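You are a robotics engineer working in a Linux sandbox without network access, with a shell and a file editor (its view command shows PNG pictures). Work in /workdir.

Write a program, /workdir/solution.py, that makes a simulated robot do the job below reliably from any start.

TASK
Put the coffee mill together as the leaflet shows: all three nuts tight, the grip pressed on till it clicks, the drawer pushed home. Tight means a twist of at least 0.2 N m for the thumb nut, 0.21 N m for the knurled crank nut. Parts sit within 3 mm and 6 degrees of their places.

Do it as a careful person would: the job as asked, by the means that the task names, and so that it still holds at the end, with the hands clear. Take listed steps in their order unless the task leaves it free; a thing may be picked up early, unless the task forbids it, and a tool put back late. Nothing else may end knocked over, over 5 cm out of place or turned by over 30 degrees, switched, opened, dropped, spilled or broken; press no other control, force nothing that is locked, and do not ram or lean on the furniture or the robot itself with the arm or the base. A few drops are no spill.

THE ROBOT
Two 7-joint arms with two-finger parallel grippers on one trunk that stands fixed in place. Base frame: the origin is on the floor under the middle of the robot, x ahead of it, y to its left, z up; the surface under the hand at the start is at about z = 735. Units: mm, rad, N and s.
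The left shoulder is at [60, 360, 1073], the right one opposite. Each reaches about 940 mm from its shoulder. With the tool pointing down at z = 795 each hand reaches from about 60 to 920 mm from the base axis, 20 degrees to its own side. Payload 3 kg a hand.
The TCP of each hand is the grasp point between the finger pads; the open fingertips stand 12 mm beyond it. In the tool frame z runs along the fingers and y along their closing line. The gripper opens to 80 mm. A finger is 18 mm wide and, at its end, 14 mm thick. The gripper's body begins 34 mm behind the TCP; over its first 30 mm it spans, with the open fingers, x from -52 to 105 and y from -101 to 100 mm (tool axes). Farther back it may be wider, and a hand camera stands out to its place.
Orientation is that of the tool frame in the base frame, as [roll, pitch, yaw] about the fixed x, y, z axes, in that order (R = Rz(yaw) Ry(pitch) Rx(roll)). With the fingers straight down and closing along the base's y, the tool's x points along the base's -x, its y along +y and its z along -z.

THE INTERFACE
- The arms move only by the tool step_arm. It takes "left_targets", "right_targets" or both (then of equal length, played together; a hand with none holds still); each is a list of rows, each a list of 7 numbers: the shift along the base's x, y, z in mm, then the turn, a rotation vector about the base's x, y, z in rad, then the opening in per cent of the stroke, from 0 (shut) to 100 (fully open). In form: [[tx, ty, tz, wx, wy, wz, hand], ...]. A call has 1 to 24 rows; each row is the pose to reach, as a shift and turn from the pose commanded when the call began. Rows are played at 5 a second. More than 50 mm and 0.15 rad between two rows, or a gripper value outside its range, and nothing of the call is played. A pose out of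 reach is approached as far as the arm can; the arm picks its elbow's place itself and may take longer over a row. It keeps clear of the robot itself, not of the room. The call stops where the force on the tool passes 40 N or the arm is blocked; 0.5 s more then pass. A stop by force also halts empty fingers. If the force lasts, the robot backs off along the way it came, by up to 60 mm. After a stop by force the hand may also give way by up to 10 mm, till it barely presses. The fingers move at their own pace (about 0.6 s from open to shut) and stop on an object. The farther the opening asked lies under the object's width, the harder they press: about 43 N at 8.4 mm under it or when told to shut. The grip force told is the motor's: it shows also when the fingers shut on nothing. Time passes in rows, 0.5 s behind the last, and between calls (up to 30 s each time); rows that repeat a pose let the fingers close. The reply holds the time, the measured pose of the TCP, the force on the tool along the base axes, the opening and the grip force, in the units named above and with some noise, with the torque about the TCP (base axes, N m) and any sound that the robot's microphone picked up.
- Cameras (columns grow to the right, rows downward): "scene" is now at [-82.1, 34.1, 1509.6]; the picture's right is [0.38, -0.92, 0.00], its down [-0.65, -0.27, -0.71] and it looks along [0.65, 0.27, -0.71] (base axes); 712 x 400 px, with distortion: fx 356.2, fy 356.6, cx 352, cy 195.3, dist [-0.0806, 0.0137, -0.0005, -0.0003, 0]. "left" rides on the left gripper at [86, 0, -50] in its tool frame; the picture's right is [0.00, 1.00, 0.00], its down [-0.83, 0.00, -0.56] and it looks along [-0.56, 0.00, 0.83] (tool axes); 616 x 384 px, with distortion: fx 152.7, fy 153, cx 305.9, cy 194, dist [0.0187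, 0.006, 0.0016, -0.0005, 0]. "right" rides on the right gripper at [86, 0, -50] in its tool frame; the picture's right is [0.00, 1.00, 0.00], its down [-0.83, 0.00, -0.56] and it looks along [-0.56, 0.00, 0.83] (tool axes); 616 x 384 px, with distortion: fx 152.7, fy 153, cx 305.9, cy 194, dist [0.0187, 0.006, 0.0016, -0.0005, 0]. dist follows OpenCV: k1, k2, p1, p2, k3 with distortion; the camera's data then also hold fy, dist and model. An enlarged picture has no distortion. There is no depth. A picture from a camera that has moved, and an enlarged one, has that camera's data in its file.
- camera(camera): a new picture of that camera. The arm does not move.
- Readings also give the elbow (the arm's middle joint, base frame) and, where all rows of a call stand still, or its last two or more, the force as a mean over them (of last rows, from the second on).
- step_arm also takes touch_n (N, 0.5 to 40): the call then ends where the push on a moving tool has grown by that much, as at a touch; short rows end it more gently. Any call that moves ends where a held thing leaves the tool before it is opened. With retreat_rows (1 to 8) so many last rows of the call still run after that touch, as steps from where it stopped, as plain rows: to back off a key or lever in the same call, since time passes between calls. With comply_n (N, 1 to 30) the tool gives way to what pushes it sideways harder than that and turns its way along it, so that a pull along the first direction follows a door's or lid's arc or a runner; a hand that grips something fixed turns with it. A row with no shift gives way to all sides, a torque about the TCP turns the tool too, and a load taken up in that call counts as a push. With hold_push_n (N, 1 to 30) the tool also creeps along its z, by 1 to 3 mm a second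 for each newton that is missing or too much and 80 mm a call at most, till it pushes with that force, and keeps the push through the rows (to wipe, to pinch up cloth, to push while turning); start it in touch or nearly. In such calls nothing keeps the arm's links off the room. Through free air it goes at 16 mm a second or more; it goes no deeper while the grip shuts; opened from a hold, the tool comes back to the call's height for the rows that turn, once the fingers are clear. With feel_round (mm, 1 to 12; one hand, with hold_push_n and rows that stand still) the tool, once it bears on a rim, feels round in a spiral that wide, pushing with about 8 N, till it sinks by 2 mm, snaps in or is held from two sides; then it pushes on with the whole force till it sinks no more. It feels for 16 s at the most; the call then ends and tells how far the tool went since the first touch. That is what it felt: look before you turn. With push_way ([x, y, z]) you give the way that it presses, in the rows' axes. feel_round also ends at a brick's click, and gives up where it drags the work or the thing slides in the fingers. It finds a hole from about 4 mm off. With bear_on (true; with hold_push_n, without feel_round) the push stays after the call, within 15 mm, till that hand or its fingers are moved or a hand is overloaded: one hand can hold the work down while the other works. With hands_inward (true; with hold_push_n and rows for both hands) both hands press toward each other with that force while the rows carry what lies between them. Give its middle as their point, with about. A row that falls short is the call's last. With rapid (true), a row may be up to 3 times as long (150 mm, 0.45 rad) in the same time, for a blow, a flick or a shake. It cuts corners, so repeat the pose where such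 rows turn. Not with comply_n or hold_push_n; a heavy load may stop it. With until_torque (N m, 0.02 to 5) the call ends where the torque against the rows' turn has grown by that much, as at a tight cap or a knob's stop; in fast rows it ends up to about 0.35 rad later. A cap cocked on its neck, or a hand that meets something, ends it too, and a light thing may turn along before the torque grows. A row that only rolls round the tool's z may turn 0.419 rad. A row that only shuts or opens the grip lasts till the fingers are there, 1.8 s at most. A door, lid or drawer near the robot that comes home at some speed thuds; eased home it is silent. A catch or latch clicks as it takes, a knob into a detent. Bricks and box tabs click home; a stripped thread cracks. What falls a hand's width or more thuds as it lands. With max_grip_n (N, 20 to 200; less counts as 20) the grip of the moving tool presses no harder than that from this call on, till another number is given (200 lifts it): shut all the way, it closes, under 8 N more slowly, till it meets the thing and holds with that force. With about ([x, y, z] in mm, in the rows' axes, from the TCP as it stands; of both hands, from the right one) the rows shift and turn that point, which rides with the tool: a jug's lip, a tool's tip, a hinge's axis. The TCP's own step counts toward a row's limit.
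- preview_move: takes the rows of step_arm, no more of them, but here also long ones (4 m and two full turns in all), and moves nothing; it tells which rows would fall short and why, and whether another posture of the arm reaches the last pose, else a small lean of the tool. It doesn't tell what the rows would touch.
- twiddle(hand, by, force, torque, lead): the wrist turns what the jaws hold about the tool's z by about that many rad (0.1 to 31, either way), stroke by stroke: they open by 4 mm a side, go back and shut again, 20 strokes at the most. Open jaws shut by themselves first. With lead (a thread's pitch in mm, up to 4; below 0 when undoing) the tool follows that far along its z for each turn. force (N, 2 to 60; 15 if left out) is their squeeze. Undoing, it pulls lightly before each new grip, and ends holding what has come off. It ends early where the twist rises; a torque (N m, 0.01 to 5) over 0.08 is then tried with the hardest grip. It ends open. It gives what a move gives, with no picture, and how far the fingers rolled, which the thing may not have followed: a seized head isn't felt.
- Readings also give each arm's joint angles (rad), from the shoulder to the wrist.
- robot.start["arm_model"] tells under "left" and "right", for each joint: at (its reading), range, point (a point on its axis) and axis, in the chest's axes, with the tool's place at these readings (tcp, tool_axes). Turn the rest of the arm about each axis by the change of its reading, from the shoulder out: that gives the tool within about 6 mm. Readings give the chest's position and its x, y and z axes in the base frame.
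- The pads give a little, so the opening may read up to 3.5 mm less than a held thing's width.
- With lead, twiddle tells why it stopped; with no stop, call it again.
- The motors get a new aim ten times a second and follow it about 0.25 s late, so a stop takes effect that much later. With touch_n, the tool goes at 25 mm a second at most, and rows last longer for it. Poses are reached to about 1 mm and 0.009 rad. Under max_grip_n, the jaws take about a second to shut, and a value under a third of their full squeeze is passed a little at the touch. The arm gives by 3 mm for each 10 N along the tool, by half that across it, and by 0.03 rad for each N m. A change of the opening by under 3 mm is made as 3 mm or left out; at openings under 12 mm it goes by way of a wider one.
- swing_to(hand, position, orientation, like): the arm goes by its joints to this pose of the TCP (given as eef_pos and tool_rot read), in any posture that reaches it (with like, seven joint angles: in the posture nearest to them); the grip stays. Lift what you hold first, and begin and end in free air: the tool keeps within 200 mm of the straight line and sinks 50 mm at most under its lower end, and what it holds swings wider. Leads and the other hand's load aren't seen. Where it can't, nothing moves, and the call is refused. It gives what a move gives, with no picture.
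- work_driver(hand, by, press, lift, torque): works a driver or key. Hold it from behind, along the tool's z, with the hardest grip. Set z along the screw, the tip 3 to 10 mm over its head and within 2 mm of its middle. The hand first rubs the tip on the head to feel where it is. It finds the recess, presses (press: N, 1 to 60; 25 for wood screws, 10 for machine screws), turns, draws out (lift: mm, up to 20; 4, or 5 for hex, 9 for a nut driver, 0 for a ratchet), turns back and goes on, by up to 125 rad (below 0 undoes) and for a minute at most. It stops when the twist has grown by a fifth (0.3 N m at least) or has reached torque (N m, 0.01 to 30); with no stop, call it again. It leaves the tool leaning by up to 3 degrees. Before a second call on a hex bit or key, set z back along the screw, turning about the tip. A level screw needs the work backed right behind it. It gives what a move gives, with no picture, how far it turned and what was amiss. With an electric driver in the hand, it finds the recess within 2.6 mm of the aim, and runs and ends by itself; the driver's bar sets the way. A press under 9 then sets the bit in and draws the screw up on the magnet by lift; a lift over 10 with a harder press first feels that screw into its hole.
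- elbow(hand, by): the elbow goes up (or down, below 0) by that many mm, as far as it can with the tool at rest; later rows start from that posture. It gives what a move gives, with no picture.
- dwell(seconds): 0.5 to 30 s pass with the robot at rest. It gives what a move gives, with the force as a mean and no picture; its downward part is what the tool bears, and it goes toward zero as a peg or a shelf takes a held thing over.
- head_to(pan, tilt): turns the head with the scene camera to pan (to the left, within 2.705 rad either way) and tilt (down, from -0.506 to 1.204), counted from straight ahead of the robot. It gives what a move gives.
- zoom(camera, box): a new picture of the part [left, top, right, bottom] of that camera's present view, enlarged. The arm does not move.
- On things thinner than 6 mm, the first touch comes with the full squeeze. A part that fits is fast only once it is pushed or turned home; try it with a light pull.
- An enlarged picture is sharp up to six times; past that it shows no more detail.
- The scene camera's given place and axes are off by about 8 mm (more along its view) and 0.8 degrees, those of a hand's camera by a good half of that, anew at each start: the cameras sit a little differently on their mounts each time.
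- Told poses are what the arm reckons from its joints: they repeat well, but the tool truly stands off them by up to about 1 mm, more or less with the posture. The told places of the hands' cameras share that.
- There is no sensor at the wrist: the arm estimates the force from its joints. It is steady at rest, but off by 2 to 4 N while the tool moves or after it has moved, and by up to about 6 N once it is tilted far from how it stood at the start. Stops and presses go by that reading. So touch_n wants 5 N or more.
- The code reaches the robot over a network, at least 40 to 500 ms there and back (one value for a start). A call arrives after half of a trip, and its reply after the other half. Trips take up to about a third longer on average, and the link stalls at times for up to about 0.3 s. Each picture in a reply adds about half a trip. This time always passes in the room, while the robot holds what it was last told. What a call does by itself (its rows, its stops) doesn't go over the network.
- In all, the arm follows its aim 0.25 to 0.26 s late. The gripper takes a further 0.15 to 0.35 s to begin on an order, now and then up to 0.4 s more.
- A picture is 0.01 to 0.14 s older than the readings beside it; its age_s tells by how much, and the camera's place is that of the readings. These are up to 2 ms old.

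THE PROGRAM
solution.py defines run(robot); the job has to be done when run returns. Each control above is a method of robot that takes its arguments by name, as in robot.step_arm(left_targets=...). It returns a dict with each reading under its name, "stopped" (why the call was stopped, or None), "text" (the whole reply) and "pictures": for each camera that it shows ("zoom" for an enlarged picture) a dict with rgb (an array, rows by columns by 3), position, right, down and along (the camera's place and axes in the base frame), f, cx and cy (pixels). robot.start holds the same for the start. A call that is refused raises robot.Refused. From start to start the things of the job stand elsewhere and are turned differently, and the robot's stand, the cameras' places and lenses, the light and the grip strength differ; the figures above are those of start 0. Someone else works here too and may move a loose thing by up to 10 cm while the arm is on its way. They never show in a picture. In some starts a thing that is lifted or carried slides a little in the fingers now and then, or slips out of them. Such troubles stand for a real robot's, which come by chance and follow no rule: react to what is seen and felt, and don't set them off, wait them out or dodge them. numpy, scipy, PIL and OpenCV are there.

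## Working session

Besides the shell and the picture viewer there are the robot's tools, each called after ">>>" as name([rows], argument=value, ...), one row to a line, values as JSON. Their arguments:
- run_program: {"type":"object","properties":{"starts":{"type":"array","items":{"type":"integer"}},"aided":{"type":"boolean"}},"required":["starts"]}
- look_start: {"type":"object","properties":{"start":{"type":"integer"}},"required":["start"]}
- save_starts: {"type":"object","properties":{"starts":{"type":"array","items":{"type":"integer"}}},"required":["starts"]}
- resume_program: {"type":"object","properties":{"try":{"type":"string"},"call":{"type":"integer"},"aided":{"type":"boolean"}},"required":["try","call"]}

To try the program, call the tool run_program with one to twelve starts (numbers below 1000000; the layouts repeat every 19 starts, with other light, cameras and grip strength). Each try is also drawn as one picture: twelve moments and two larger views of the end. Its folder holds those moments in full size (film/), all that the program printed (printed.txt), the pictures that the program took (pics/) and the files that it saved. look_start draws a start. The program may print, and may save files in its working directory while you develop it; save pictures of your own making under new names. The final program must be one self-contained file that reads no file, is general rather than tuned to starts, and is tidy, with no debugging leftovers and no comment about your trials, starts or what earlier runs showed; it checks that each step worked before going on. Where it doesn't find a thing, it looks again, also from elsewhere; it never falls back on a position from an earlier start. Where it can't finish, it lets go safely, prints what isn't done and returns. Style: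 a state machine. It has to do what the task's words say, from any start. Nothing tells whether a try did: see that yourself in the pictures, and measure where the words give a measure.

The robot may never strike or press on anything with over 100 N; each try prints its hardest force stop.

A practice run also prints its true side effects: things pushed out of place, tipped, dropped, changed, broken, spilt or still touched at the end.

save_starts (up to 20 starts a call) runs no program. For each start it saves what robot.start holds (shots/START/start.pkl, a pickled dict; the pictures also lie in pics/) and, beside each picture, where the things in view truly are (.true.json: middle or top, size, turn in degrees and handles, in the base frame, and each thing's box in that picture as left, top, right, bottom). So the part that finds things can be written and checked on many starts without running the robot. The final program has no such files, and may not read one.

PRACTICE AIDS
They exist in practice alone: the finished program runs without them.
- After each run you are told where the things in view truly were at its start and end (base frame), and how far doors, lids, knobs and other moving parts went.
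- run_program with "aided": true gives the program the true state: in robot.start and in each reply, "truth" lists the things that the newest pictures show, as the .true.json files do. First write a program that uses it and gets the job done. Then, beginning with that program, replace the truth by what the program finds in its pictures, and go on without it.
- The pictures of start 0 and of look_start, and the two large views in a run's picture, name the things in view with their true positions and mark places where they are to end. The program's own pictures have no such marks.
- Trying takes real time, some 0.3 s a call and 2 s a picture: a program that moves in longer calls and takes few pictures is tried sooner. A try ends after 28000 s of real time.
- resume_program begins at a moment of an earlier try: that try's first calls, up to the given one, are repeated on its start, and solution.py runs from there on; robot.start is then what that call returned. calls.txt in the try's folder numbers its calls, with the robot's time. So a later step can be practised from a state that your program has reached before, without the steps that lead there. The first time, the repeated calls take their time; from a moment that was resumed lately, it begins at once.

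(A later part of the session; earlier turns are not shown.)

```bash
cd /workdir; cat src/h_states.py; cat src/d_arm.py
```

```text
# ---------------------------------------------------------------- the state machine

class State(Enum):
    SURVEY = auto()     # look over the table and find every thing
    CHOOSE = auto()     # take the leaflet's next step and plan it
    FETCH = auto()      # look at the part closely and pick it up
    RELAY = auto()      # set it down so that it can be taken up better
    SHOVE = auto()      # tip it back onto its foot, or push it to where a hand can get at it
    FIT = auto()        # bring it onto its seat
    FASTEN = auto()     # tighten it, press it on or push it home
    CHECK = auto()      # see that it sits
    SLIDE = auto()      # slide the mill to where both hands reach it
    ALIGN = auto()      # turn the crank to where the leaflet shows it
    RECOVER = auto()    # get clear after something went wrong
    SEARCH = auto()     # look for a thing that is missing
    FINISH = auto()     # let go and park the arms


class Job(Skills):
    MOST_SETBACKS, MOST_STATES = 24, 300

    def __init__(self, robot):
        super().__init__(robot)
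        self.part, self.plan, self.setbacks = None, Plan(np.inf), 0
        self.unfinished = State.SURVEY      # the state to take up again after a setback

    def run(self):
        state = State.SURVEY
        for _ in range(self.MOST_STATES):
            try:
                state = getattr(self, "on_" + state.name.lower())()
            except (Trouble, ValueError) as trouble:
                print(f"{state.name.lower()}: {trouble}")
                if isinstance(trouble, Lost):
                    self.miss(trouble.thing)
                self.setbacks += 1
                state = State.RECOVER if self.setbacks < self.MOST_SETBACKS else State.FINISH
            if state is State.FINISH:
                break
        self.on_finish()

    def miss(self, thing):
        if thing not in self.missing:
            self.missing.append(thing)

    def on_survey(self):
        self.survey(*((480, 0), (540, 60), (430, -60))[self.setbacks % 3])
        self.unfinished = None
        return State.CHOOSE

    def on_choose(self):
        if self.missing:
            return State.SEARCH
        if self.unfinished:
            return self.unfinished
        self.part = next((self.things[name] for name in STEPS if not self.things[name].done), None)
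        if self.part is None:
            return State.FINISH
        self.plan = self.make_plan(self.part)
        return State.FETCH if self.plan.arm else State.SHOVE

    def on_shove(self):
        tree = cKDTree(self.part.cloud)
        loose = [thing for thing in self.standing() if thing.handling and not thing.on_mill and (thing.kind != "spindle" or tipped(thing.T))]
        near = sorted((thing for thing in loose if tree.query(thing.cloud)[0].min() < 45), key=lambda thing: thing is not self.part)
        means = [(self.part, self.topple_plan)] * bool(tipped(self.part.T) and self.part.kind != "spindle")
        means += [(thing, self.shove_plan) for thing in near] + [(self.things["case"], self.give_way_plan)]
        for thing, planner in means:
            self.plan = planner(thing)
            if self.plan.arm:
                self.shove(self.plan.arm, thing, self.plan.goal)
                self.miss(thing)
                self.miss(self.part)
                return State.CHOOSE
        raise Lost(self.part, "is out of reach")

    def on_fetch(self):
        _, arm, grasp, _, direct = self.plan
        view, off = self.approach(arm, self.part, grasp)
        if off > 4:
            return State.CHOOSE
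        self.pick(arm, self.part, grasp, view)
        return State.FIT if direct else State.RELAY

    def on_relay(self):
        self.unfinished = None
        self.set_down(self.plan.arm, self.plan.goal)
        if tilt_of(self.part.T) > 0.01:
            self.miss(self.part)
        return State.CHOOSE

    def on_fit(self):
        arm, kind, self.snapped = self.plan.arm, self.part.kind, False
        (self.slide_in if kind == "drawer" else self.lower)(arm, self.plan.goal)
        self.release(arm, 20 if kind == "drawer" else 9)
        self.unfinished = State.FASTEN if kind in ("thumb", "knurled", "grip", "drawer") else State.CHECK
        over_posts = TABLE + 185 - arm.T[2, 3] if kind in ("ring", "spindle") else 0
        arm.move(raised(arm.T, max(45 if kind == "drawer" else 30, over_posts)), pace=12)
        return State.CHOOSE

    def on_fasten(self):
        (_, arm, grasp, seat, _), part = self.plan, self.part
        if part.kind == "drawer":
            self.push_home(arm, part, seat)
        elif part.kind == "grip":
            self.press_on(arm, part, seat, grasp)
        elif part.kind == "thumb":
            self.tighten(arm, part, seat @ flat(yaw=yaw_of(grasp.T @ DOWN)), self.twiddle, 7)
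        else:
            helper, spindle = self.other(arm), self.base(part)
            self.sight_crank(arm)
            self.block_crank(helper)
            seat = STEPS[part.name][1] @ flat(yaw=helper.bearing(spindle.T) + PI - yaw_of(spindle.T))
            self.tighten(arm, part, seat, partial(self.ratchet, []), 36)
        return State.CHECK

    def on_check(self):
        part, base = self.part, self.base(self.part)
        out, lean = (4, 0.2) if part.kind == "crank" else (2.6, 0.09)
        if self.inspect(self.plan.arm, part, self.plan.goal) > out or tilt_of(part.T) > lean:
            self.unfinished = State.FASTEN if self.unfinished is State.FASTEN else None
            raise Trouble(f"the {part.kind} does not sit")
        turn = wrap(yaw_of(inv(base.T) @ part.T), PI / 2 if part.kind == "spindle" else 2 * PI)
        part.T = base.T @ STEPS[part.name][1] @ flat(yaw=turn)
        part.on_mill = part.done = True
        self.unfinished = dict(thumb2=State.SLIDE, knurled=State.ALIGN, drawer=State.ALIGN).get(part.name)
        return State.CHOOSE

    def on_slide(self):
        shift = self.mill_shift(self.other(self.plan.arm))
        if shift.any():
            self.drag_mill(self.plan.arm, shift)
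        else:
            self.unfinished = None
        return State.CHOOSE

    def on_align(self):
        self.free_crank(self.other(self.plan.arm))
        self.plan = Plan(0, min(self.arms, key=lambda arm: np.linalg.norm(arm.shoulder - self.things["case"].middle)))
        self.align_crank(self.plan.arm)
        self.unfinished = None
        return State.CHOOSE

    def on_recover(self):
        for arm in self.arms:
            if arm.load and not arm.holds():
                arm.load.T = arm.T @ arm.load.held
                self.miss(arm.load)
                arm.load.held = arm.load = self.unfinished = None
        arm = self.plan.arm
        if arm:
            self.get_clear(arm)
        if arm and arm.load:
            self.unfinished = State.FIT if self.plan.direct else State.RELAY
            plan = self.way_down(arm)
            if plan.arm and arm.load.kind != "spindle":
                self.plan, self.unfinished = plan, State.RELAY
                return State.RELAY
        return State.CHOOSE

    def on_search(self):
        thing = self.missing[0]
        seated = thing is self.part and self.unfinished in (State.FASTEN, State.CHECK)
        if not (seated and self.look_again(self.plan.arm, thing, self.plan.goal)):
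            if seated:
                self.unfinished = None
            if not self.seek(thing):
                print(f"search: the {thing.kind} is not to be found")
                return State.FINISH
        self.missing.remove(thing)
        return State.CHOOSE

    def on_finish(self):
        for arm in sorted(self.arms, key=lambda arm: arm is not self.plan.arm) if self.things else ():
            with suppress(Trouble):
                self.get_clear(arm)
                if arm.load and arm.holds() and self.way_down(arm).arm:
                    self.set_down(arm, self.way_down(arm).goal)
            with suppress(Trouble):
                self.park(arm)
        undone = [name for name in STEPS if name not in self.things or not self.things[name].done]
        undone += ["laying the crank along the bridge"] * (self.unfinished is State.ALIGN)
        print("Not done: " + ", ".join(undone) if undone else "The mill is put together.")


def run(robot):
    Job(robot).run()


# ---------------------------------------------------------------- the arms

UPPER_ARM, FOREARM, WRIST_BACK, WRIST_ASIDE = 326.6, 392.8, 207.0, 88.0
TWIST_MIDDLE, TWIST_RANGE = -0.785, 2.86
REST_JOINTS = [-0.9, -0.6, 0.0, 2.5, 0.0, 1.3, -0.9]


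def square_to(v, axis):
    return v - (v @ axis) * axis


class Arm:
    def __init__(self, job, side):
        self.job, self.side = job, side
        self.sign = 1 if side == "left" else -1
        start = job.robot.start
        self.lens = View(start["pictures"][side])
        self.shoulder = start["chest position"] + np.array(start["arm_model"][side]["point"][0]) @ start["chest axes"]
        self.mount = inv(self.T) @ self.lens.T
        self.rest = flat(270, self.sign * 650, 1150) @ DOWN
        self.opening = self.width
        self.load, self.calibrated = None, False
        self.missed = []        # poses that it set out for and did not reach
        self.cramped = False    # whether a move has fallen short since it was last parked

    def read(self, name):
        return self.job.reading[f"{self.side}_{name}"]

    @property
    def T(self):
        return pose(self.read("eef_pos"), Rotation.from_euler("xyz", self.read("tool_rot")).as_matrix())

    @property
    def width(self):
        return self.read("grip_width")

    @property
    def force(self):
        return np.array(self.read("wrist_force"))

    def holds(self):
        return abs(self.width - self.load.width) < 2.5

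    def posture(self, T):
        """Elbow, wrist, spare reach, forearm roll and wrist twist (from mid-range) with the elbow up."""
        z, knuckle = T[:3, 2], apply(T, (0, 0, -WRIST_BACK))
        level = unit((knuckle - self.shoulder) * (1, 1, 0))
        hinge = np.cross((0, 0, 1), level)
        out = ahead = unit(np.cross(z, hinge))
        for _ in range(5):
            wrist = knuckle - WRIST_ASIDE * out
            far = np.linalg.norm(wrist - self.shoulder)
            hinge = unit(np.cross((0, 0, 1), wrist - self.shoulder))
            rise = np.arccos(np.clip((UPPER_ARM ** 2 + far ** 2 - FOREARM ** 2) / (2 * UPPER_ARM * far), -1, 1))
            elbow = self.shoulder + rot(-rise * hinge) @ (wrist - self.shoulder) * UPPER_ARM / far
            found = unit(square_to(rot(0.212 * hinge) @ (wrist - elbow), z))
            out = unit(out + found * np.sign(found @ ahead))
        roll = np.arccos(np.clip(np.cross(out, z) @ hinge, -1, 1))
        twist = wrap(self.sign * np.arctan2(-out @ T[:3, 1], -out @ T[:3, 0]) - TWIST_MIDDLE)
        return elbow, wrist, UPPER_ARM + FOREARM - far, roll, twist

    def bearing(self, T):
        return np.arctan2(T[1, 3] - self.shoulder[1], T[0, 3] - self.shoulder[0])

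    def over(self, T, height):
        """A pose lifted to at least that height, and drawn in on the way if the arm would be too stretched."""
        rise = max(0, height - T[2, 3])
        inward = np.clip(18 - self.posture(raised(T, rise))[2], 0, rise / 3)
        return flat(*-inward * rot((0, 0, self.bearing(T)))[:2, 0], rise) @ T

    def between(self, A, B, pace=45.0, swing=0.14):
        """Poses from A to B that turn the way the wrist can go."""
        yaws = [yaw_of(T @ DOWN) for T in (A, B)]
        leans = [rotvec((flat(yaw=-yaw) @ T @ DOWN)[:3, :3]) for yaw, T in zip(yaws, (A, B))]
        turn = wrap(yaws[1] - yaws[0])
        if abs(turn) > 0.2:
            wanted = self.sign * (self.posture(B)[4] - self.posture(A)[4]) + wrap(self.bearing(B) - self.bearing(A))
            turn += 2 * PI * round((wanted - turn) / (2 * PI))
        angle = abs(turn) + np.linalg.norm(leans[1] - leans[0])
        n = max(1, int(np.ceil(max(np.linalg.norm(B[:3, 3] - A[:3, 3]) / pace, angle / swing))))
        return [flat(*(A[:3, 3] + s * (B[:3, 3] - A[:3, 3])), yaws[0] + s * turn)
                @ pose(turn=rot(leans[0] + s * (leans[1] - leans[0]))) @ DOWN for s in np.arange(1, n + 1) / n]

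    def rows(self, poses, origin):
        return [[float(v) for v in (*(T[:3, 3] - origin[:3, 3]), *rotvec(T[:3, :3] @ origin[:3, :3].T),
                                    np.clip(self.opening / 0.8, 0, 100))] for T in poses]

    def play(self, poses, **options):
        """Runs through the poses; returns why it stopped early, or None."""
        origin = self.T
        for k in range(0, len(poses), 20):
            part = poses[k:k + 20]
            stop = self.job.call("step_arm", **{f"{self.side}_targets": self.rows(part, origin)}, **options)["stopped"]
            if stop:
                return stop
            origin = part[-1]
        return None

    def go(self, *goals, pace=45.0, swing=0.14, rest=0, **options):
        poses = [self.T]
        for goal in goals:
            poses += self.between(poses[-1], goal, pace, swing)
        return self.play(poses[1:] + poses[-1:] * rest, **options)

    def off(self, goal):
        """How far the tool is from a pose, with a degree counted as two mm."""
        error = inv(goal) @ self.T
        return max(np.linalg.norm(error[:3, 3]), 115 * np.linalg.norm(rotvec(error[:3, :3])))

    def move(self, *goals, within=3.0, **options):
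        """A move through free air that has to arrive."""
        stop = self.go(*goals, **options)
        for _ in range(3):
            if stop or not within < self.off(goals[-1]) < 25:
                break
            stop = self.go(goals[-1], **options)
        if stop or self.off(goals[-1]) > within:
            if not self.load or self.holds():
                self.missed.append(goals[-1])
                self.cramped = not stop
            raise Trouble(f"the {self.side} arm did not arrive ({stop or 'it fell short'})")

    def jaws(self, opening, **options):
        self.opening = opening
        self.play([self.T], **options)

    def unwind(self):
        """Rolls the open hand about its own axis to the middle part of the wrist's range."""
        twist = self.read("joint angles")[6] - TWIST_MIDDLE
        excess = twist - np.clip(twist, -1.5, 1.5)
        self.play([flat(*self.T[:3, 3], -self.sign * excess * s) @ pose(turn=self.T[:3, :3]) for s in np.linspace(0.1, 1, 10)])

    def raise_elbow(self):
        """Brings an elbow that has sunk sideways back to the top."""
        for _ in range(2):
            if 0.3 < abs(self.read("joint angles")[2]) < 1.2:
                self.job.call("elbow", hand=self.side, by=300)

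    def swing(self, goal, like):
        """Takes the arm by its joints through free air to a pose, in the posture nearest to these joint angles."""
        stop = self.job.call("swing_to", hand=self.side, position=goal[:3, 3].tolist(), like=like,
                             orientation=Rotation.from_matrix(goal[:3, :3]).as_euler("xyz").tolist())["stopped"]
        note(f"swung {self.read('joint angles')}", self.T)
        if stop:
            raise Trouble(f"the {self.side} arm did not arrive ({stop})")

    def stretch_to(self, goal):
        """Swings to a pose with elbow and wrist in one upright plane, in which the wrist can pass through straight."""
        like = [float(-self.sign * self.bearing(goal)), 0.6, 0.0, 1.5, 0.0, 0.2, 0.0]
        try:
            self.swing(goal, like)
        except Trouble:
            self.swing(self.rest, REST_JOINTS)
            self.swing(goal, like)

    def zoom(self, middle, size):
        """An enlarged picture round a pixel; `size` is its share of the whole view."""
        half = self.lens.size / 2 * np.clip(size, 1 / 6, 0.99)
        middle = np.clip(middle, half + 0.01, self.lens.size - half - 0.01)
        shot = self.job.call("zoom", camera=self.side, box=[float(v) for v in (*(middle - half), *(middle + half))])
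        return View(shot["pictures"]["zoom"], self.T @ self.mount, [(Solid(*hand_shape(self.width).pieces[:9]), self.T)])

    def picture(self, point, radius):
        """An enlarged picture of what lies within a radius of a point."""
        q = apply(inv(self.T @ self.mount), point)
        ray = q[:2] / q[2]
        k1, k2 = self.lens.dist[:2]
        middle = ray * (1 + k1 * (ray @ ray) + k2 * (ray @ ray) ** 2) * self.lens.f + self.lens.centre
        return self.zoom(middle, self.lens.f[1] * radius * np.hypot(1, ray[1]) / q[2] / (self.lens.size[1] / 2))

    def overlook(self):
        """Four enlarged pictures that together cover the table under the hand."""
        return [self.zoom(self.lens.centre + (right, down), 0.29) for down in (-87, 0) for right in (-82, 82)]

    def calibrate(self):
        """Finds where the camera truly sits, from the look of the open finger pads."""
        pads = pad_edges(self.width - 0.15)

        def outline(view, T):
            return pads[view.inside(view.project(apply(T, pads[:, :3])))]

        for radius, span in ((30, 18), (19, 6)):
            views = [self.picture(apply(self.T, (0, side * (self.width / 2 + 5), 0)), radius) for side in (-1, 1)]
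            for view in views:
                view.T = self.mount
            steps = np.linspace(-span, span, 25)
            shifts = np.stack(np.meshgrid(steps, steps, steps), -1).reshape(-1, 3)
            scores = sum(agreement(view, outline(view, np.eye(4))[::3], shifts, 6) for view in views)
            T, share = snap(outline, pose(shifts[scores.argmax()]), views, [3] * 3 + [0.008] * 3, (10, 7, 5, 3, 2.5, 2.5))
            if share > 0.6:
                self.mount = inv(T) @ self.mount
        return share > 0.6
```

```bash
cd /workdir; sed -n 279,552p src/g_job.py
```

```text
            shift = -far * rot((0, 0, helper.bearing(case.T) + aside))[:2, 0]
            crank = flat(*shift) @ case.T @ STEPS["spindle"][1] @ STEPS["crank"][1]
            if self.crank_stop(helper, crank).cost < 3 and (far == 0 or self.slides_freely(shift)):
                return shift
        return np.zeros(2)

    def pushing_pose(self, arm, home):
        """The pose, in the drawer's frame, in which the shut fingertips best push on its knob."""
        cloud, found = self.cloud(self.things["drawer"]), []
        for yaw, lean in product(ROUND[abs(np.sin(ROUND)) > 0.6], (0.3, 0.45, 0.6, 0.75, 0.9)):
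            T = pose(turn=rot((lean, 0, 0))) @ hold(yaw=yaw)
            T = pose(KNOB - fingertips(T, (0, 1, 0))) @ T
            found.append(Plan(2 * abs(np.cos(yaw)) + trouble_at(arm, home @ T, 0, cloud, 3, (0,))
                              + trouble_at(arm, home @ flat(y=-DRAWER_HELD - 20) @ T, 0, cloud, 3), arm, goal=T))
        if best_of(found).arm is None:
            raise Trouble("the hand has no room in front of the drawer")
        return best_of(found).goal

    # ------------------------------------------------------------ looking over the table

    def survey(self, ahead, aside):
        """Finds the table's top and what stands on it, from three stations high over it."""
        camera = camera_pose(self.robot.start["pictures"]["scene"])
        gaze = camera[1, 3] + camera[1, 2] * (TABLE - camera[2, 3]) / camera[2, 2]
        main, other = self.arms if gaze > 0 else self.arms[::-1]
        middle, stations, wides = main.sign * np.clip(abs(gaze), 180, 370), [], []
        for arm, offset in ((other, -310), (main, 390), (main, 40)):
            arm.move(arm.over(arm.T, TABLE + 350), flat(ahead, middle + main.sign * (offset + aside), TABLE + 350) @ DOWN, rest=1)
            arm.calibrated = arm.calibrated or arm.calibrate()
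            stations.append(arm.overlook())
            wides.append([arm.zoom(arm.lens.centre + (0, 50), 0.55)])
            if arm is other:
                arm.move(raised(arm.T, arm.rest[2, 3] - arm.T[2, 3]), arm.rest)
        chart = Chart(stations, (320, middle - 780), (960, middle + 780))
        wide = Chart(wides, (500, middle - 700), (1010, middle + 800))
        self.top = chart.table_top()
        chart.allowed = inside_by(self.top, chart.cells) > 8
        found = {kind: facing(T, stations) for kind, T in chart.find(["case"], 2)}
        if not found:
            raise Trouble("the case is not to be seen")
        wide.explain(SHAPES["case"], found["case"])
        found.update(wide.find(["leaflet"], 5))
        if "leaflet" not in found:
            raise Trouble("the leaflet is not to be seen")
        chart.explain(SHAPES["leaflet"], found["leaflet"])
        found.update(chart.find(["drawer", "hopper", "bridge", "stand", "crank", "ring"], 3))
        found.update(chart.find(["thumb1", "thumb2", "grip", "knurled"], 5, chart.clutter(5)))
        if "stand" in found:
            found.update(block=found["stand"], spindle=raised(found["stand"], BLOCK))
        self.things = {name: Thing(name, found.get(name, found["case"])) for name in ("case", "leaflet", "block", *STEPS)}
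        self.missing = [self.things[name] for name in STEPS if name not in found]
        for part in self.missing:
            part.T = [*chart.guesses("stand" if part.kind == "spindle" else part.kind, 1), part.T][0]

    def seek(self, thing):
        """Looks for a thing, first round its last place and then all over the table; tells whether it was found."""
        arms, earlier, tried = [arm for arm in self.arms if arm.load] or self.arms, [], []
        if thing.kind == "spindle" and self.identify(arms, thing, middle_of(thing.shape, raised(self.things["block"].T, BLOCK))):
            return True
        (x0, y0), (x1, y1) = self.top.min(0), self.top.max(0)
        spots = [thing.middle[:2]] * 3 + [self.things["case"].T[:2, 3]] * 2
        spots += [(x0 + 0.4 * (x1 - x0), y) for y in np.linspace(y0 + 120, y1 - 120, 5)]
        spots += [(x0 + 0.3 * (x1 - x0), y) for y in np.linspace(y1 - 240, y0 + 240, 4)]
        for spot in spots:
            arm = self.vantage(arms, np.r_[spot, TABLE], 320, earlier)
            if arm:
                views = arm.overlook()
                earlier.append(views[0])
                if self.spot_mill(views) if thing.kind == "case" else self.spot_part(arms, thing, views, np.array(spot), tried):
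                    return True
        return False

    def spot_mill(self, views):
        case, shape = self.things["case"], self.mill()[0]
        for most in (6, 30):
            starts = search(shape, case.T, views, XY, 120, 3, [about(case.T, (0, 0, a * 0.05)) for a in range(-most, most + 1)])
            T, share = best_fit(shape, starts[:2], views, ON_TABLE)
            if share > 0.55:
                self.shift_mill(T)
                return True
        return False

    def spot_part(self, arms, part, views, around, tried):
        """Tries what no known thing explains in these views as the part, and looks closely at the likeliest places."""
        chart = Chart([views], around - 260, around + 260)
        inside = inside_by(self.top, chart.cells)
        chart.allowed = inside > -10
        in_block = part.kind == "spindle" and part.width is None
        for thing in self.standing(*[self.things["block"]] * in_block):
            chart.explain(thing.shape, thing.T)
        guesses = chart.guesses("stand" if part.kind == "spindle" else part.kind, 2)
        spots = chart.clutter(6, inside < 12) + [middle_of(part.shape, T) * (1, 1, 0) + (0, 0, TABLE) for T in guesses]
        rated = [(score - np.linalg.norm(spot[:2] - around) / 1200, middle_of(part.shape, T) if score > 0.3 else spot)
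                 for spot in spots for score, T in recognise(part.kind, spot, views, 12 + part.radius / 3, 2.5)[:1]]
        before = len(tried)
        for _, point in sorted(rated, key=lambda pair: -pair[0]):
            near = [np.linalg.norm(point - other) < 12 + part.radius / 2 for other in tried]
            if len(tried) < before + 3 and sum(near) < 2 and not any(near[before:]):
                tried.append(point)
                if self.identify(arms, part, point):
                    return True
        return False

    def identify(self, arms, part, point):
        """Looks closely at a point from two sides; tells whether the part is there, and takes its pose."""
        reach = part.radius
        arm = self.vantage(arms, point, 70 + reach)
        if arm is None:
            return False
        first, spot = self.view(arm, point, reach + 22, part), np.r_[point[:2], TABLE]
        fits = recognise(part.kind, spot, [first], 14, 1)[:3]
        if all(score < 0.65 for score, _ in fits):
            fits += recognise(part.kind, spot, [first], 8 + reach / 2, 2, leaning=True)[:3]
        score, T = max(fits, key=lambda fit: fit[0], default=(0, part.T))
        point = middle_of(part.shape, T)
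        arm = score > SURE[part.kind] - 0.03 and self.vantage(arms, point, 70 + reach, [first])
        if not arm:
            return False
        score, T = confirm(part.kind, [T for score, T in fits if score > 0.29], first, self.view(arm, point, reach + 22, part))
        if score > SURE[part.kind]:
            part.T, part.sighted = T, True
            if part.kind == "spindle" and tilt_of(T) < 0.05:
                self.things["block"].T = raised(T, -BLOCK)
        return score > SURE[part.kind]

    # ------------------------------------------------------------ close looks

    def view(self, arm, point, radius, *subjects):
        """A close picture round a point, with all that may hide the subjects."""
        view = arm.picture(point, radius)
        if arm.load:
            arm.load.T = arm.T @ arm.load.held
        view.blinds += [(thing.shape, thing.T) for thing in self.standing(*subjects) if np.linalg.norm(thing.T[:2, 3] - point[:2]) < 220]
        return view

    def portrait(self, arm, thing, T):
        ends = thing.shape.ends
        radius = np.linalg.norm(ends[1] - ends[0]) * 0.36 + (32 if thing.kind == "knurled" else 8)
        return self.view(arm, apply(T, ends.mean(0)), radius, thing)

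    def locate(self, arm, thing, earlier=()):
        """Measures where a loose thing stands; earlier views of it make that finer."""
        view, shape = self.portrait(arm, thing, thing.T), thing.shape
        turns = spins(thing.kind, thing.T)[:1 if thing.sighted else None]
        T, share = settle(shape, search(shape, thing.T, [view], XY, 4 if earlier else 14, 1, turns)[0], [view])
        if share < 0.45 or not thing.sighted and not tinted(thing.kind, T, [view]):
            raise Lost(thing)
        if earlier and np.linalg.norm((T - thing.T)[:3, 3]) < 1.5:
            T, share = settle(shape, T, [*earlier, view], (4, 3, 2.5))
        thing.T, thing.sighted = T, True
        return view

    def check_load(self, arm):
        """Measures how the load now lies in the fingers."""
        part = arm.load
        if not arm.holds():
            raise Lost(part, "has left the fingers")
        T = arm.T @ part.held
        view = self.portrait(arm, part, T)
        pivot = arm.T @ pose((0, 0, 5))
        pinched = part.kind == "hopper"
        spread = (3, 0.6, 3, 0.1, 0.1, 0.1) if pinched else IN_HAND
        _, unmoved = refine(part.shape, T, [view], FIXED, pivot, reaches=(2.5, 2.5))
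        found, share = refine(part.shape, T, [view], spread, pivot)
        if max(share, unmoved) < 0.85 * part.share:
            others = (-0.1, 0, 0.1) if pinched else (0,)
            turns = [about(pivot, (a, b, c)) for a in others for b in np.arange(-6, 7) * 0.06 for c in others]
            starts = search(part.shape, T, [view], arm.T[:3, [0, 2]].T, 8, 1, turns)[:3]
            found, share = best_fit(part.shape, [found] + starts, [view], spread, pivot)
        if max(share, unmoved) < 0.5 * part.share:
            raise Awry(f"the {part.kind} lies awry in the fingers")
        if share > unmoved + 0.06:
            part.held = inv(arm.T) @ found
        part.T = arm.T @ part.held

    def mill(self):
        """The shape of the case with the parts that stand still on it, and these things."""
        mounted = [thing for thing in self.things.values() if thing.on_mill and thing.kind not in ("crank", "grip")]
        return Solid(*[Placed(thing.shape, inv(self.things["case"].T) @ thing.T) for thing in mounted]), mounted

    def sight_mill(self, arm, point):
        """Measures where the mill now stands, from a picture that holds its middle and a point."""
        case, (shape, mounted) = self.things["case"], self.mill()
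        middle = apply(case.T, (0, 0, DECK))
        view = self.view(arm, (point + middle) / 2, 55 + np.linalg.norm(point - middle) / 3, *mounted)
        spread = (2, 2, 0.25, 0.001, 0.001, 0.03)
        T, share = refine(shape, case.T, [view], spread)
        if share < 0.68:
            starts = search(shape, case.T, [view], XY, 15, 1.5, [about(case.T, (0, 0, a * 0.04)) for a in range(-4, 5)])
            T, share = best_fit(shape, [T] + starts[:2], [view], spread)
        if share < 0.5:
            raise Lost(case)
        self.shift_mill(T)
        case.sighted = True

    def shift_mill(self, T):
        change = T @ inv(self.things["case"].T)
        for thing in self.things.values():
            if thing.on_mill:
                thing.T = change @ thing.T

    def sight_seat(self, arm, part):
        """Measures where a part's seat now is."""
        base = self.base(part)
        point = (base.T @ STEPS[part.name][1])[:3, 3] + (0, 0, 12)
        self.sight_mill(arm, point)
        if base.kind == "crank" or part.kind == "crank" and arm.load:
            radius, step = (45, 0.02) if base.kind == "crank" else (17, 0.05)
            view = self.view(arm, point, radius, base)
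            starts = search(base.shape, base.T, [view], XY, 0.5, 0.5, [about(base.T, (0, 0, a * step)) for a in range(-15, 16)])
            T, share = best_fit(base.shape, starts[:3], [view], (0.3, 0.3, 0.3, 0.005, 0.005, 1.5 * step))
            if share < 0.4:
                raise Trouble(f"the {base.kind} is not to be seen")
            base.T = T

    def inspect(self, arm, part, seat):
        """Measures how far out of its seat a part that was let go stands."""
        self.sight_seat(arm, part)
        seat = self.base(part).T @ seat
        way = -seat[:3, 1] if part.kind == "drawer" else seat[:3, 2]
        out = max((part.T - seat)[:3, 3] @ way, 0)
        start = pose(way * out / 2) @ seat @ flat(yaw=yaw_of(inv(seat) @ part.T))
        view = self.portrait(arm, part, start)
        spread = (0.7, 3, 0.7, 0.01, 0.01, 0.02) if part.kind == "drawer" else ON_SEAT
        droops = [about(start, (0, a, 0)) for a in np.arange(0, 0.19 if part.kind == "crank" else 0.01, 0.02)]
        turns = spins(part.kind, start) if part.kind == "spindle" else droops
        starts = search(part.shape, start, [view], (way, 0 * way), out / 2 + 4, 1, turns)
        T, share = best_fit(part.shape, starts[:2], [view], spread)
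        if share < 0.5 and self.base(part).kind != "case":
            starts = search(part.shape, start, [view], XY, SPINDLE_PLAY, 0.5, turns)
            T, share = max((T, share), best_fit(part.shape, starts[:2], [view], spread), key=lambda fit: fit[1])
        note(f"inspect {part.name} {share:.2f}", inv(seat) @ T)
        if share < 0.42:
            raise Lost(part, "is not in its seat")
        part.T = T
        return (T - seat)[:3, 3] @ way

    def look_again(self, arm, part, seat):
        """Looks from other sides for a part that was not seen in its seat; tells whether it is there."""
        earlier = [arm.picture(part.middle, 50)]
        for _ in range(2):
            with suppress(Lost):
                if self.vantage([arm], part.middle, 110, earlier):
                    earlier.append(arm.picture(part.middle, 50))
                    self.inspect(arm, part, seat)
                    return True
        return False

    # ------------------------------------------------------------ handling

    def get_clear(self, arm):
        """Lifts a hand from whatever it was doing; a drawer is first drawn out of the case."""
        part, case = arm.load, self.things["case"]
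        if arm.off(arm.rest) > 30:
            if not part:
                arm.jaws(min(max(arm.opening, arm.width + 10), 80))
            elif part.kind == "drawer":
                x, y, z = (inv(case.T @ STEPS["drawer"][1]) @ arm.T @ part.held)[:3, 3]
                if abs(x) < 15 and z < 15 and -100 < y < 0:
                    arm.go(flat(*(-100 - y) * case.T[:2, 1]) @ arm.T, pace=5)
            arm.go(arm.over(arm.T, TABLE + 230), pace=12)
        self.free_crank(self.other(arm))

    def hover(self, part, grasp, extra=0):
        """The hand's pose over a grasp, with the fingertips just clear of the part."""
        T = part.T @ grasp.T
        return raised(T, part.cloud[:, 2].max() + 18 - T[2, 3] + extra)

    def approach(self, arm, part, grasp):
        """Looks closely at a part and what the hand will pass; returns the view and how far any of them was off."""
        arm.opening = grasp.width + 15
        self.travel(arm, self.hover(part, grasp, 60))
        near = [thing for thing in self.standing(part, self.things["leaflet"]) if not thing.sighted
                and np.delete(gaps(arm, part.T @ grasp.T, arm.opening, thing.cloud), -4).min() < 14]
```

```bash
cd /workdir; cat src/e_plan.py src/f_parts.py; ls runs | tail -14; cat dev/t_insp.py
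```

```text
# ---------------------------------------------------------------- room for the hand

def to_segment(P, a, b):
    along = np.clip((P - a) @ (b - a) / ((b - a) @ (b - a)), 0, 1)
    return np.linalg.norm(P - a - along[:, None] * (b - a), axis=1)


def over_table(T, opening):
    return T[2, 3] - TABLE + min((piece.ends * T[2, :3]).min(0).sum() for piece in hand_shape(opening).pieces)


def fingertips(T, way):
    """The point of the shut fingertips that leads when they move that way."""
    corners = apply(T, corners_of(Box(8.5, 12, (0, 11.5))))
    return corners[corners @ way > (corners @ way).max() - 1].mean(0)


def gaps(arm, T, opening, cloud, load=None):
    """The least distance from each piece of the hand, the arm and its load to the points and the table."""
    elbow, wrist = arm.posture(T)[:2]
    pieces = hand_shape(opening).pieces
    local = apply(inv(T), cloud)
    near = local[(abs(local - (25, 0, -75)) < (115, 135, 120)).all(1)]
    found = [piece.distance(near).min(initial=50) for piece in pieces]
    found.append(over_table(T, opening))
    high = cloud[cloud[:, 2] > min(wrist[2], T[2, 3] + 100) - 90]
    for a, b in ((apply(T, (0, 0, -170)), apply(T, (0, 0, -230))), (apply(T, (0, 0, -WRIST_BACK)), wrist), (wrist, elbow)):
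        found.append(to_segment(high, a, b).min(initial=200) - 62)
    if load is not None:
        found.append(Box(*SHAPES[load.kind].ends.T).distance(apply(inv(load.held), local)).min(initial=50))
    return np.array(found)


def strain(arm, T):
    """How awkward a pose is for the arm; infinite when it is out of reach."""
    _, _, spare, roll, twist = arm.posture(T)
    if spare < 6 or abs(twist) > TWIST_RANGE - 0.15 - 0.25 * roll or roll > 1.25 or spare > 490:
        return np.inf
    missed = sum(2 + 6 * (abs(T - other)[:3, :3].max() < 0.3) for other in arm.missed if np.linalg.norm((T - other)[:2, 3]) < 60)
    return (max(0, 50 - spare) / 22) ** 2 + (twist / 2.6) ** 4 + (roll / 0.9) ** 2 + missed


def trouble_at(arm, T, opening, cloud, least, rises=(0, 45, 100)):
    """The cost of coming down to a pose: strain and tight places."""
    cost = max(strain(arm, raised(T, rise)) for rise in (0, rises[-1]))
    if np.isfinite(cost):
        room = np.min([gaps(arm, raised(T, rise), opening, cloud) for rise in rises], 0)
        if np.delete(room, -4).min() < least or room[-4] < 0.5:
            return np.inf
        cost += (np.maximum(0, 1 - room / 14) ** 2).sum() * 3
    return cost


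def route(arm, goal, cloud):
    """The ends of a straight way from over the tool to over a pose, at the lowest height that is clear."""
    start = arm.T
    lowest = min(TABLE + 175, np.inf if np.linalg.norm((goal - start)[:2, 3]) > 100 else start[2, 3])
    for height in np.arange(max(goal[2, 3], lowest), TABLE + 440, 20):
        A, B = arm.over(start, height), arm.over(goal, height)
        room = [gaps(arm, T, max(arm.opening, arm.width), cloud, arm.load).min()
                for T in [A] + arm.between(A, B, 20, 0.15)]
        if min(room) >= min(22, max(6, min(room[0], room[-1]) - 1)):
            return A, B
    raise Trouble("no clear way for the arm")


# ---------------------------------------------------------------- how each part is handled

def hold(x=0.0, y=0.0, z=0.0, yaw=0.0, pitch=0.0, roll=0.0):
    """A pose of the hand in a part's frame; the camera looks along `yaw`, and `pitch` lifts it."""
    return flat(x, y, z, yaw) @ pose(turn=rot((roll, 0, 0)) @ rot((0, pitch, 0))) @ DOWN


class Grasp(NamedTuple):
    T: np.ndarray
    width: float


class Handling(NamedTuple):
    grasps: list    # those with which the part can be fitted
    carries: list   # further ones, only to move it on the table
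    turns: tuple    # the yaws at which it fits its seat
    rise: float     # this far over its seat it is clear of the mill
    drop: float     # this far over its seat it is guided, and may be let go
    deep: float     # the hand takes it down to this far over its seat


ROUND = np.arange(24) * PI / 12
ALONG, ACROSS = (0, PI), (-PI / 2, PI / 2)
PITCHES = (0, -0.45, 0.45, 0.8)


def grasps(width, places, yaws, pitches=(0,)):
    return [Grasp(hold(*place, yaw, pitch), width) for place, yaw, pitch in product(places, yaws, pitches)]


HANDLING = dict(
    ring=Handling(grasps(42, [(0, 0, 21)], ROUND[abs(np.cos(ROUND)) > 0.7]),
                  grasps(42, [(0, 0, 27)], ROUND, PITCHES), ALONG, 19, 9, 6.5),
    spindle=Handling(grasps(11.5, [(0, 0, 90)], ROUND), [], ROUND[::6], 44, 3.5, -1),
    hopper=Handling([Grasp(flat(yaw=yaw) @ hold(0, side * 42.6, 44.5, 0, 0.5, -side * 0.35), 4.5)
                     for yaw in ROUND for side in (-1, 1)], [], ROUND, 105, 4, 1),
    bridge=Handling(grasps(21.4, [(0, 0, 15)], ALONG),
                    grasps(21.4, [(x, 0, 15) for x in (-37, 0, 37)], ALONG, PITCHES), ALONG, 60, 14, 7.5),
    thumb=Handling(grasps(26.3, [(0, 0, 16)], ROUND), grasps(26.3, [(0, 0, 16)], ROUND, PITCHES[1:]), ROUND, 15, 7.5, 4.5),
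    crank=Handling(grasps(22, [(0, 0, 14.5)], [0]),
                   grasps(22, [(0, 0, 15)], ALONG, PITCHES) + grasps(13, [(x, 0, 15) for x in (30, 60)], ALONG, PITCHES)
                   + grasps(7, [(CRANK_ARM, 0, 26)], ROUND[::2], PITCHES), (0,), 29, 4.5, 0.5),
    knurled=Handling(grasps(29.2, [(0, 0, 16)], ROUND), grasps(29.2, [(0, 0, 16)], ROUND, PITCHES[1:]), ROUND, 18, 10.5, 7),
    grip=Handling(grasps(31.4, [(0, 0, 26)], ROUND, PITCHES[:3]), grasps(31.4, [(0, 0, 24)], ROUND, PITCHES[3:]), ROUND, 23, 14, 10),
    drawer=Handling(grasps(56.6, [(0, 12, 30)], [PI / 2], (-0.2, -0.35)) + grasps(56.6, [(0, 12, 30)], [-PI / 2], (0.55, 0.65, 0.8)),
                    grasps(56.6, [(0, 12, 30), (0, 35, 30)], ACROSS, PITCHES)
                    + grasps(3, [(-26.8, 30, 33), (26.8, 30, 33)], ACROSS, PITCHES[:3])
                    + grasps(3.4, [(0, 89.7, 33)], ALONG, PITCHES[:3]), (0,), 0, 0, 0))

# Where along its axis a round part that has tipped over is gripped, and its width there.
WAISTS = dict(ring=((29,), 42), spindle=((38, 62, 84), 11.5), hopper=((4,), 58), thumb=((16,), 26.3),
              knurled=((16,), 29.2), grip=((24,), 31))

# The leaflet's steps in their order: each part's name, what it sits on, and where.
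STEPS = dict(ring=("case", flat(z=66.5)),
             spindle=("case", flat(z=62)),
             hopper=("case", flat(z=DECK)),
             bridge=("case", flat(z=SHOULDER)),
             thumb1=("case", flat(-POST_X, 0, SHOULDER + 10)),
             thumb2=("case", flat(POST_X, 0, SHOULDER + 10)),
             crank=("spindle", flat(z=94.5)),
             knurled=("spindle", flat(z=106.4)),
             grip=("crank", flat(CRANK_ARM, 0, 9)),
             drawer=("case", flat(0, -WALL, FLOOR)))
# How far the heading of a part is varied where it catches on its way down.
SWAY = dict(ring=0.006, bridge=0.008, crank=0.04)
DRAWER_CLEAR, DRAWER_HELD = 108.0, 58.0
KNOB = (0, -28.6, 20.6)
PLINTH = Box(*SHAPES["case"].ends.T)


class Thing:
    def __init__(self, name, T):
        self.name, self.kind, self.T = name, kind_of(name), T
        self.shape, self.handling = SHAPES[self.kind], HANDLING.get(self.kind)
        self.radius = np.linalg.norm(np.ptp(self.shape.ends, axis=0)) / 2
        self.held = self.width = self.share = None
        self.on_mill = self.done = name == "case"
        self.sighted = False

    @property
    def middle(self):
        return middle_of(self.shape, self.T)

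    @property
    def cloud(self):
        return apply(self.T, self.shape.skin)

    def set_on_table(self, tilted):
        """The thing's pose with its middle over the origin, at the table's height."""
        turn = pose(turn=self.T[:3, :3] if tilted else None)
        return grounded(self.shape, turn @ pose(-self.shape.ends.mean(0)), TABLE)

    def turning_grasps(self):
        """Grasps of a tipped part about whose level closing line the hand can turn it up."""
        (heights, width), axis = WAISTS.get(self.kind, ((), 0)), self.T[:3, 2]
        yaws = ROUND[::2] if axis[2] < -0.7 else np.arctan2(axis[1], axis[0]) + np.array(ALONG)
        if self.kind == "hopper" and axis[2] > -0.7:
            return []
        if self.kind == "crank" and abs(axis[2]) < 0.3:
            pin = apply(self.T, (CRANK_ARM, 0, 20))
            return [Grasp(inv(self.T) @ hold(*pin[:2], TABLE + 14, yaw), 8) for yaw in yaws]
        points = np.maximum(self.T[:3, 3] + np.outer(heights, axis), (-np.inf, -np.inf, TABLE + 17))
        return [Grasp(inv(self.T) @ hold(*point, yaw, pitch), width) for point, yaw, pitch in product(points, yaws, PITCHES)]
070_start82
070_start83
072_start74
072_start84
072_start85
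072_start86
072_start87
072_start88
072_start89
072_start90
072_start91
072_start92
072_start93
072_start94
exec(open('/workdir/dev/base.py').read())
import json,glob
LOG=[]
def note(tag,T): LOG.append((tag,T))
def nums(d): return sorted(int(f.split('/')[-1].split('_')[0]) for f in glob.glob(d+'/pics/*zoom.json'))
def shot(d,n):
    j=json.load(open(f'{d}/pics/{n:03d}_zoom.json')); j['rgb']=cv2.imread(f'{d}/pics/{n:03d}_zoom.png')[...,::-1].copy(); return j
def feed(j,arm,d,ns,width):
    q=list(ns); H=camera_pose(shot(d,ns[0]))@inv(arm.mount0)
    j.reading=dict(j.reading); j.reading.update({arm.side+'_eef_pos':H[:3,3],arm.side+'_tool_rot':Rotation.from_matrix(H[:3,:3]).as_euler('xyz'),arm.side+'_grip_width':width})
    j.call=lambda name,**k:dict(pictures=dict(zoom=shot(d,q.pop(0))))
def job(run,s,case):
    d=f'/workdir/runs/{run}_start{s}'; j=fake_job(s); ns=nums(d)
    for a in j.arms: a.mount0=a.mount
    order=j.arms[::-1] if case[1]>0 else j.arms
    for a,k in zip(order,(0,9)): feed(j,a,d,ns[k:k+4],80); a.calibrate()
    j.things['case'].T=flat(case[0],case[1],TABLE,np.radians(case[2]))
    for name in('ring','spindle','hopper','bridge','thumb1','thumb2','crank','knurled'):
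        th=j.things[name]; th.T=j.base(th).T@STEPS[name][1]; th.done=th.on_mill=name!='knurled'
    return j,d
if __name__=='__main__':
  ims=[]
  for s,case,side,pairs in((74,(664,-118,-14),1,(375,456,468,472)),(72,(667,394,-176),0,(1173,1185,1198,1201,1268,1280,1292,1295))):
    j,d=job('070',s,case); arm=j.arms[side]; nut=j.things['knurled']
    _p=j.portrait; V=[]
    j.portrait=lambda *a:V.append(_p(*a)) or V[-1]
    for n in pairs:
        feed(j,arm,d,(n,n+1),41); nut.T=raised(j.base(nut).T@STEPS['knurled'][1],6 if s==74 else 0); LOG.clear()
        try: j.inspect(arm,nut,STEPS['knurled'][1])
        except Trouble as e: print(e)
        print(s,n,LOG[-1][0],desc(LOG[-1][1]),'case',desc(j.things['case'].T))
        T=j.base(nut).T@STEPS['knurled'][1]@LOG[-1][1]; v=V[-1]; print('    likeness',round(likeness(nut.shape,T,[v]),2),'px/mm',v.scale(T[:3,3]).round(1))
        im=draw(v,[(nut.shape,T)],1.5,5); u=(v.project(middle_of(nut.shape,T))*1.5).astype(int)
        im=cv2.copyMakeBorder(im,170,170,170,170,0)[u[1]:u[1]+340,u[0]:u[0]+340].copy(); cv2.putText(im,f'{s} {n}',(3,15),0,.5,(0,255,0)); ims.append(im)
  cv2.imwrite('/tmp/m.png',np.vstack([np.hstack(ims[k:k+4]) for k in range(0,len(ims),4)]))
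```

```bash
cd /workdir; for s in 88 89 91; do echo == $s; uniq -c runs/072_start$s/printed.txt | cut -c1-260; done; ls runs/072_start88; grep -n -i "force" runs/072_start88/calls.txt | grep -v '"force"' | cut -c1-300 | head; tail -3 runs/072_start88/calls.txt | cut -c1-400; cat dev/t_path.py; python3 dev/t_path.py runs/072_start88 765 1120 | awk 'NR%1==0' | cut -c1-110 | awk '{k=$2" "$3" "$4" "$5" "$6; if(k!=p)print; p=k}' | head -150
```

```text
== 88
      1 fit: the case is not where it was
      1 fit: the drawer does not go into the case
      1 fit: the right arm did not arrive (stopped in row 9 (right hand): the held thing left the tool; the commanded pose is now the measured one)
      2 fit: the drawer does not go into the case
      1 fasten: the drawer is not in its seat
      1 fit: the right arm did not arrive (stopped in row 11 (right hand): the force on the tool changed by as much as was asked; the commanded pose now lies on the row's line, as far along as the tool got)
      2 relay: the right arm did not arrive (stopped in row 9 (right hand): the force on the tool changed by as much as was asked; the commanded pose now lies on the row's line, as far along as the tool got)
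      1 relay: the right arm did not arrive (stopped in row 10 (right hand): the force on the tool changed by as much as was asked; the commanded pose now lies on the row's line, as far along as the tool got)
      1 relay: the right arm did not arrive (stopped in row 3 (right hand): the force on the tool passed its limit at 101 N (the readings are from after the stop); the commanded pose is now the measured one)
      2 relay: the right arm did not arrive (stopped in row 2 (right hand): the force on the tool changed by as much as was asked; the commanded pose now lies on the row's line, as far along as the tool got)
      1 relay: the right arm did not arrive (stopped in row 1 (right hand): the force on the tool changed by as much as was asked; the commanded pose now lies on the row's line, as far along as the tool got)
      1 relay: the right arm did not arrive (stopped in row 2 (right hand): the force on the tool passed its limit at 40 N (the readings are from after the stop); the commanded pose is now the measured one)
      1 relay: the right arm did not arrive (stopped in row 2 (right hand): the force on the tool changed by as much as was asked; the commanded pose now lies on the row's line, as far along as the tool got)
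      1 relay: the right arm did not arrive (stopped in row 1 (right hand): the force on the tool changed by as much as was asked; the commanded pose now lies on the row's line, as far along as the tool got)
      1 relay: the right arm did not arrive (stopped in row 2 (right hand): the force on the tool passed its limit at 43 N (the readings are from after the stop); the commanded pose is now the measured one)
      3 relay: the right arm did not arrive (stopped in row 2 (right hand): the force on the tool changed by as much as was asked; the commanded pose now lies on the row's line, as far along as the tool got)
      1 relay: the right arm did not arrive (stopped in row 2 (right hand): the force on the tool passed its limit at 61 N (the readings are from after the stop); the commanded pose is now the measured one)
      1 relay: the right arm did not arrive (stopped in row 2 (right hand): the force on the tool changed by as much as was asked; the commanded pose now lies on the row's line, as far along as the tool got)
      1 relay: the right arm did not arrive (stopped in row 2 (right hand): the force on the tool passed its limit at 40 N (the readings are from after the stop); the commanded pose is now the measured one)
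      1 Not done: drawer
== 89
     20 fasten: the left arm did not arrive (it fell short)
      1 fasten: the left arm did not arrive (stopped in row 2 (left hand): the arm was blocked (arm near the robot's body); the commanded pose is now the measured one)
      1 The mill is put together.
== 91
      1 fetch: the ring is not where it was
      1 fasten: the crank nut is not between the fingers
      1 fasten: the crank is not to be seen
      1 fasten: the hand does not get round the nut
      2 fasten: the knurled is not in its seat
      1 search: the knurled is not to be found
      1 Not done: knurled, grip, drawer
calls.txt
film
film.png
pics
printed.txt
solution.py
1062 2066.1 s step_arm
1063 2071.0 s step_arm
1064 2072.6 s step_arm
import os,sys,json,glob,numpy as np
d,lo=sys.argv[1],int(sys.argv[2]); hi=int(sys.argv[3]) if len(sys.argv)>3 else 9999
fs=sorted(glob.glob(d+'/pics/*zoom.json'),key=lambda f:int(f.split('/')[-1].split('_')[0])); last=None; out=[]
for f in fs:
    n=int(f.split('/')[-1].split('_')[0])
    if not lo<=n<=hi: continue
    j=json.load(open(f)); r,dn,a=[np.array(j[k]) for k in('right','down','along')]
    x=-.83*dn-.56*a; z=-.56*dn+.83*a; p=np.array(j['position'])-86*x+50*z
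    if last is None or np.linalg.norm(p-last)>float(os.environ.get("M",2)): out.append(f'{n}:{p[0]:.0f},{p[1]:.0f},{p[2]:.0f}/{np.degrees(np.arctan2(-x[1],-x[0])):.0f}')
    last=p
print(' '.join(out))
765:740,138,766/-163 767:740,138,795/-163 771:545,256,781/51 776:632,33,790/-30 783:616,373,1056/0 789:633,32,
```

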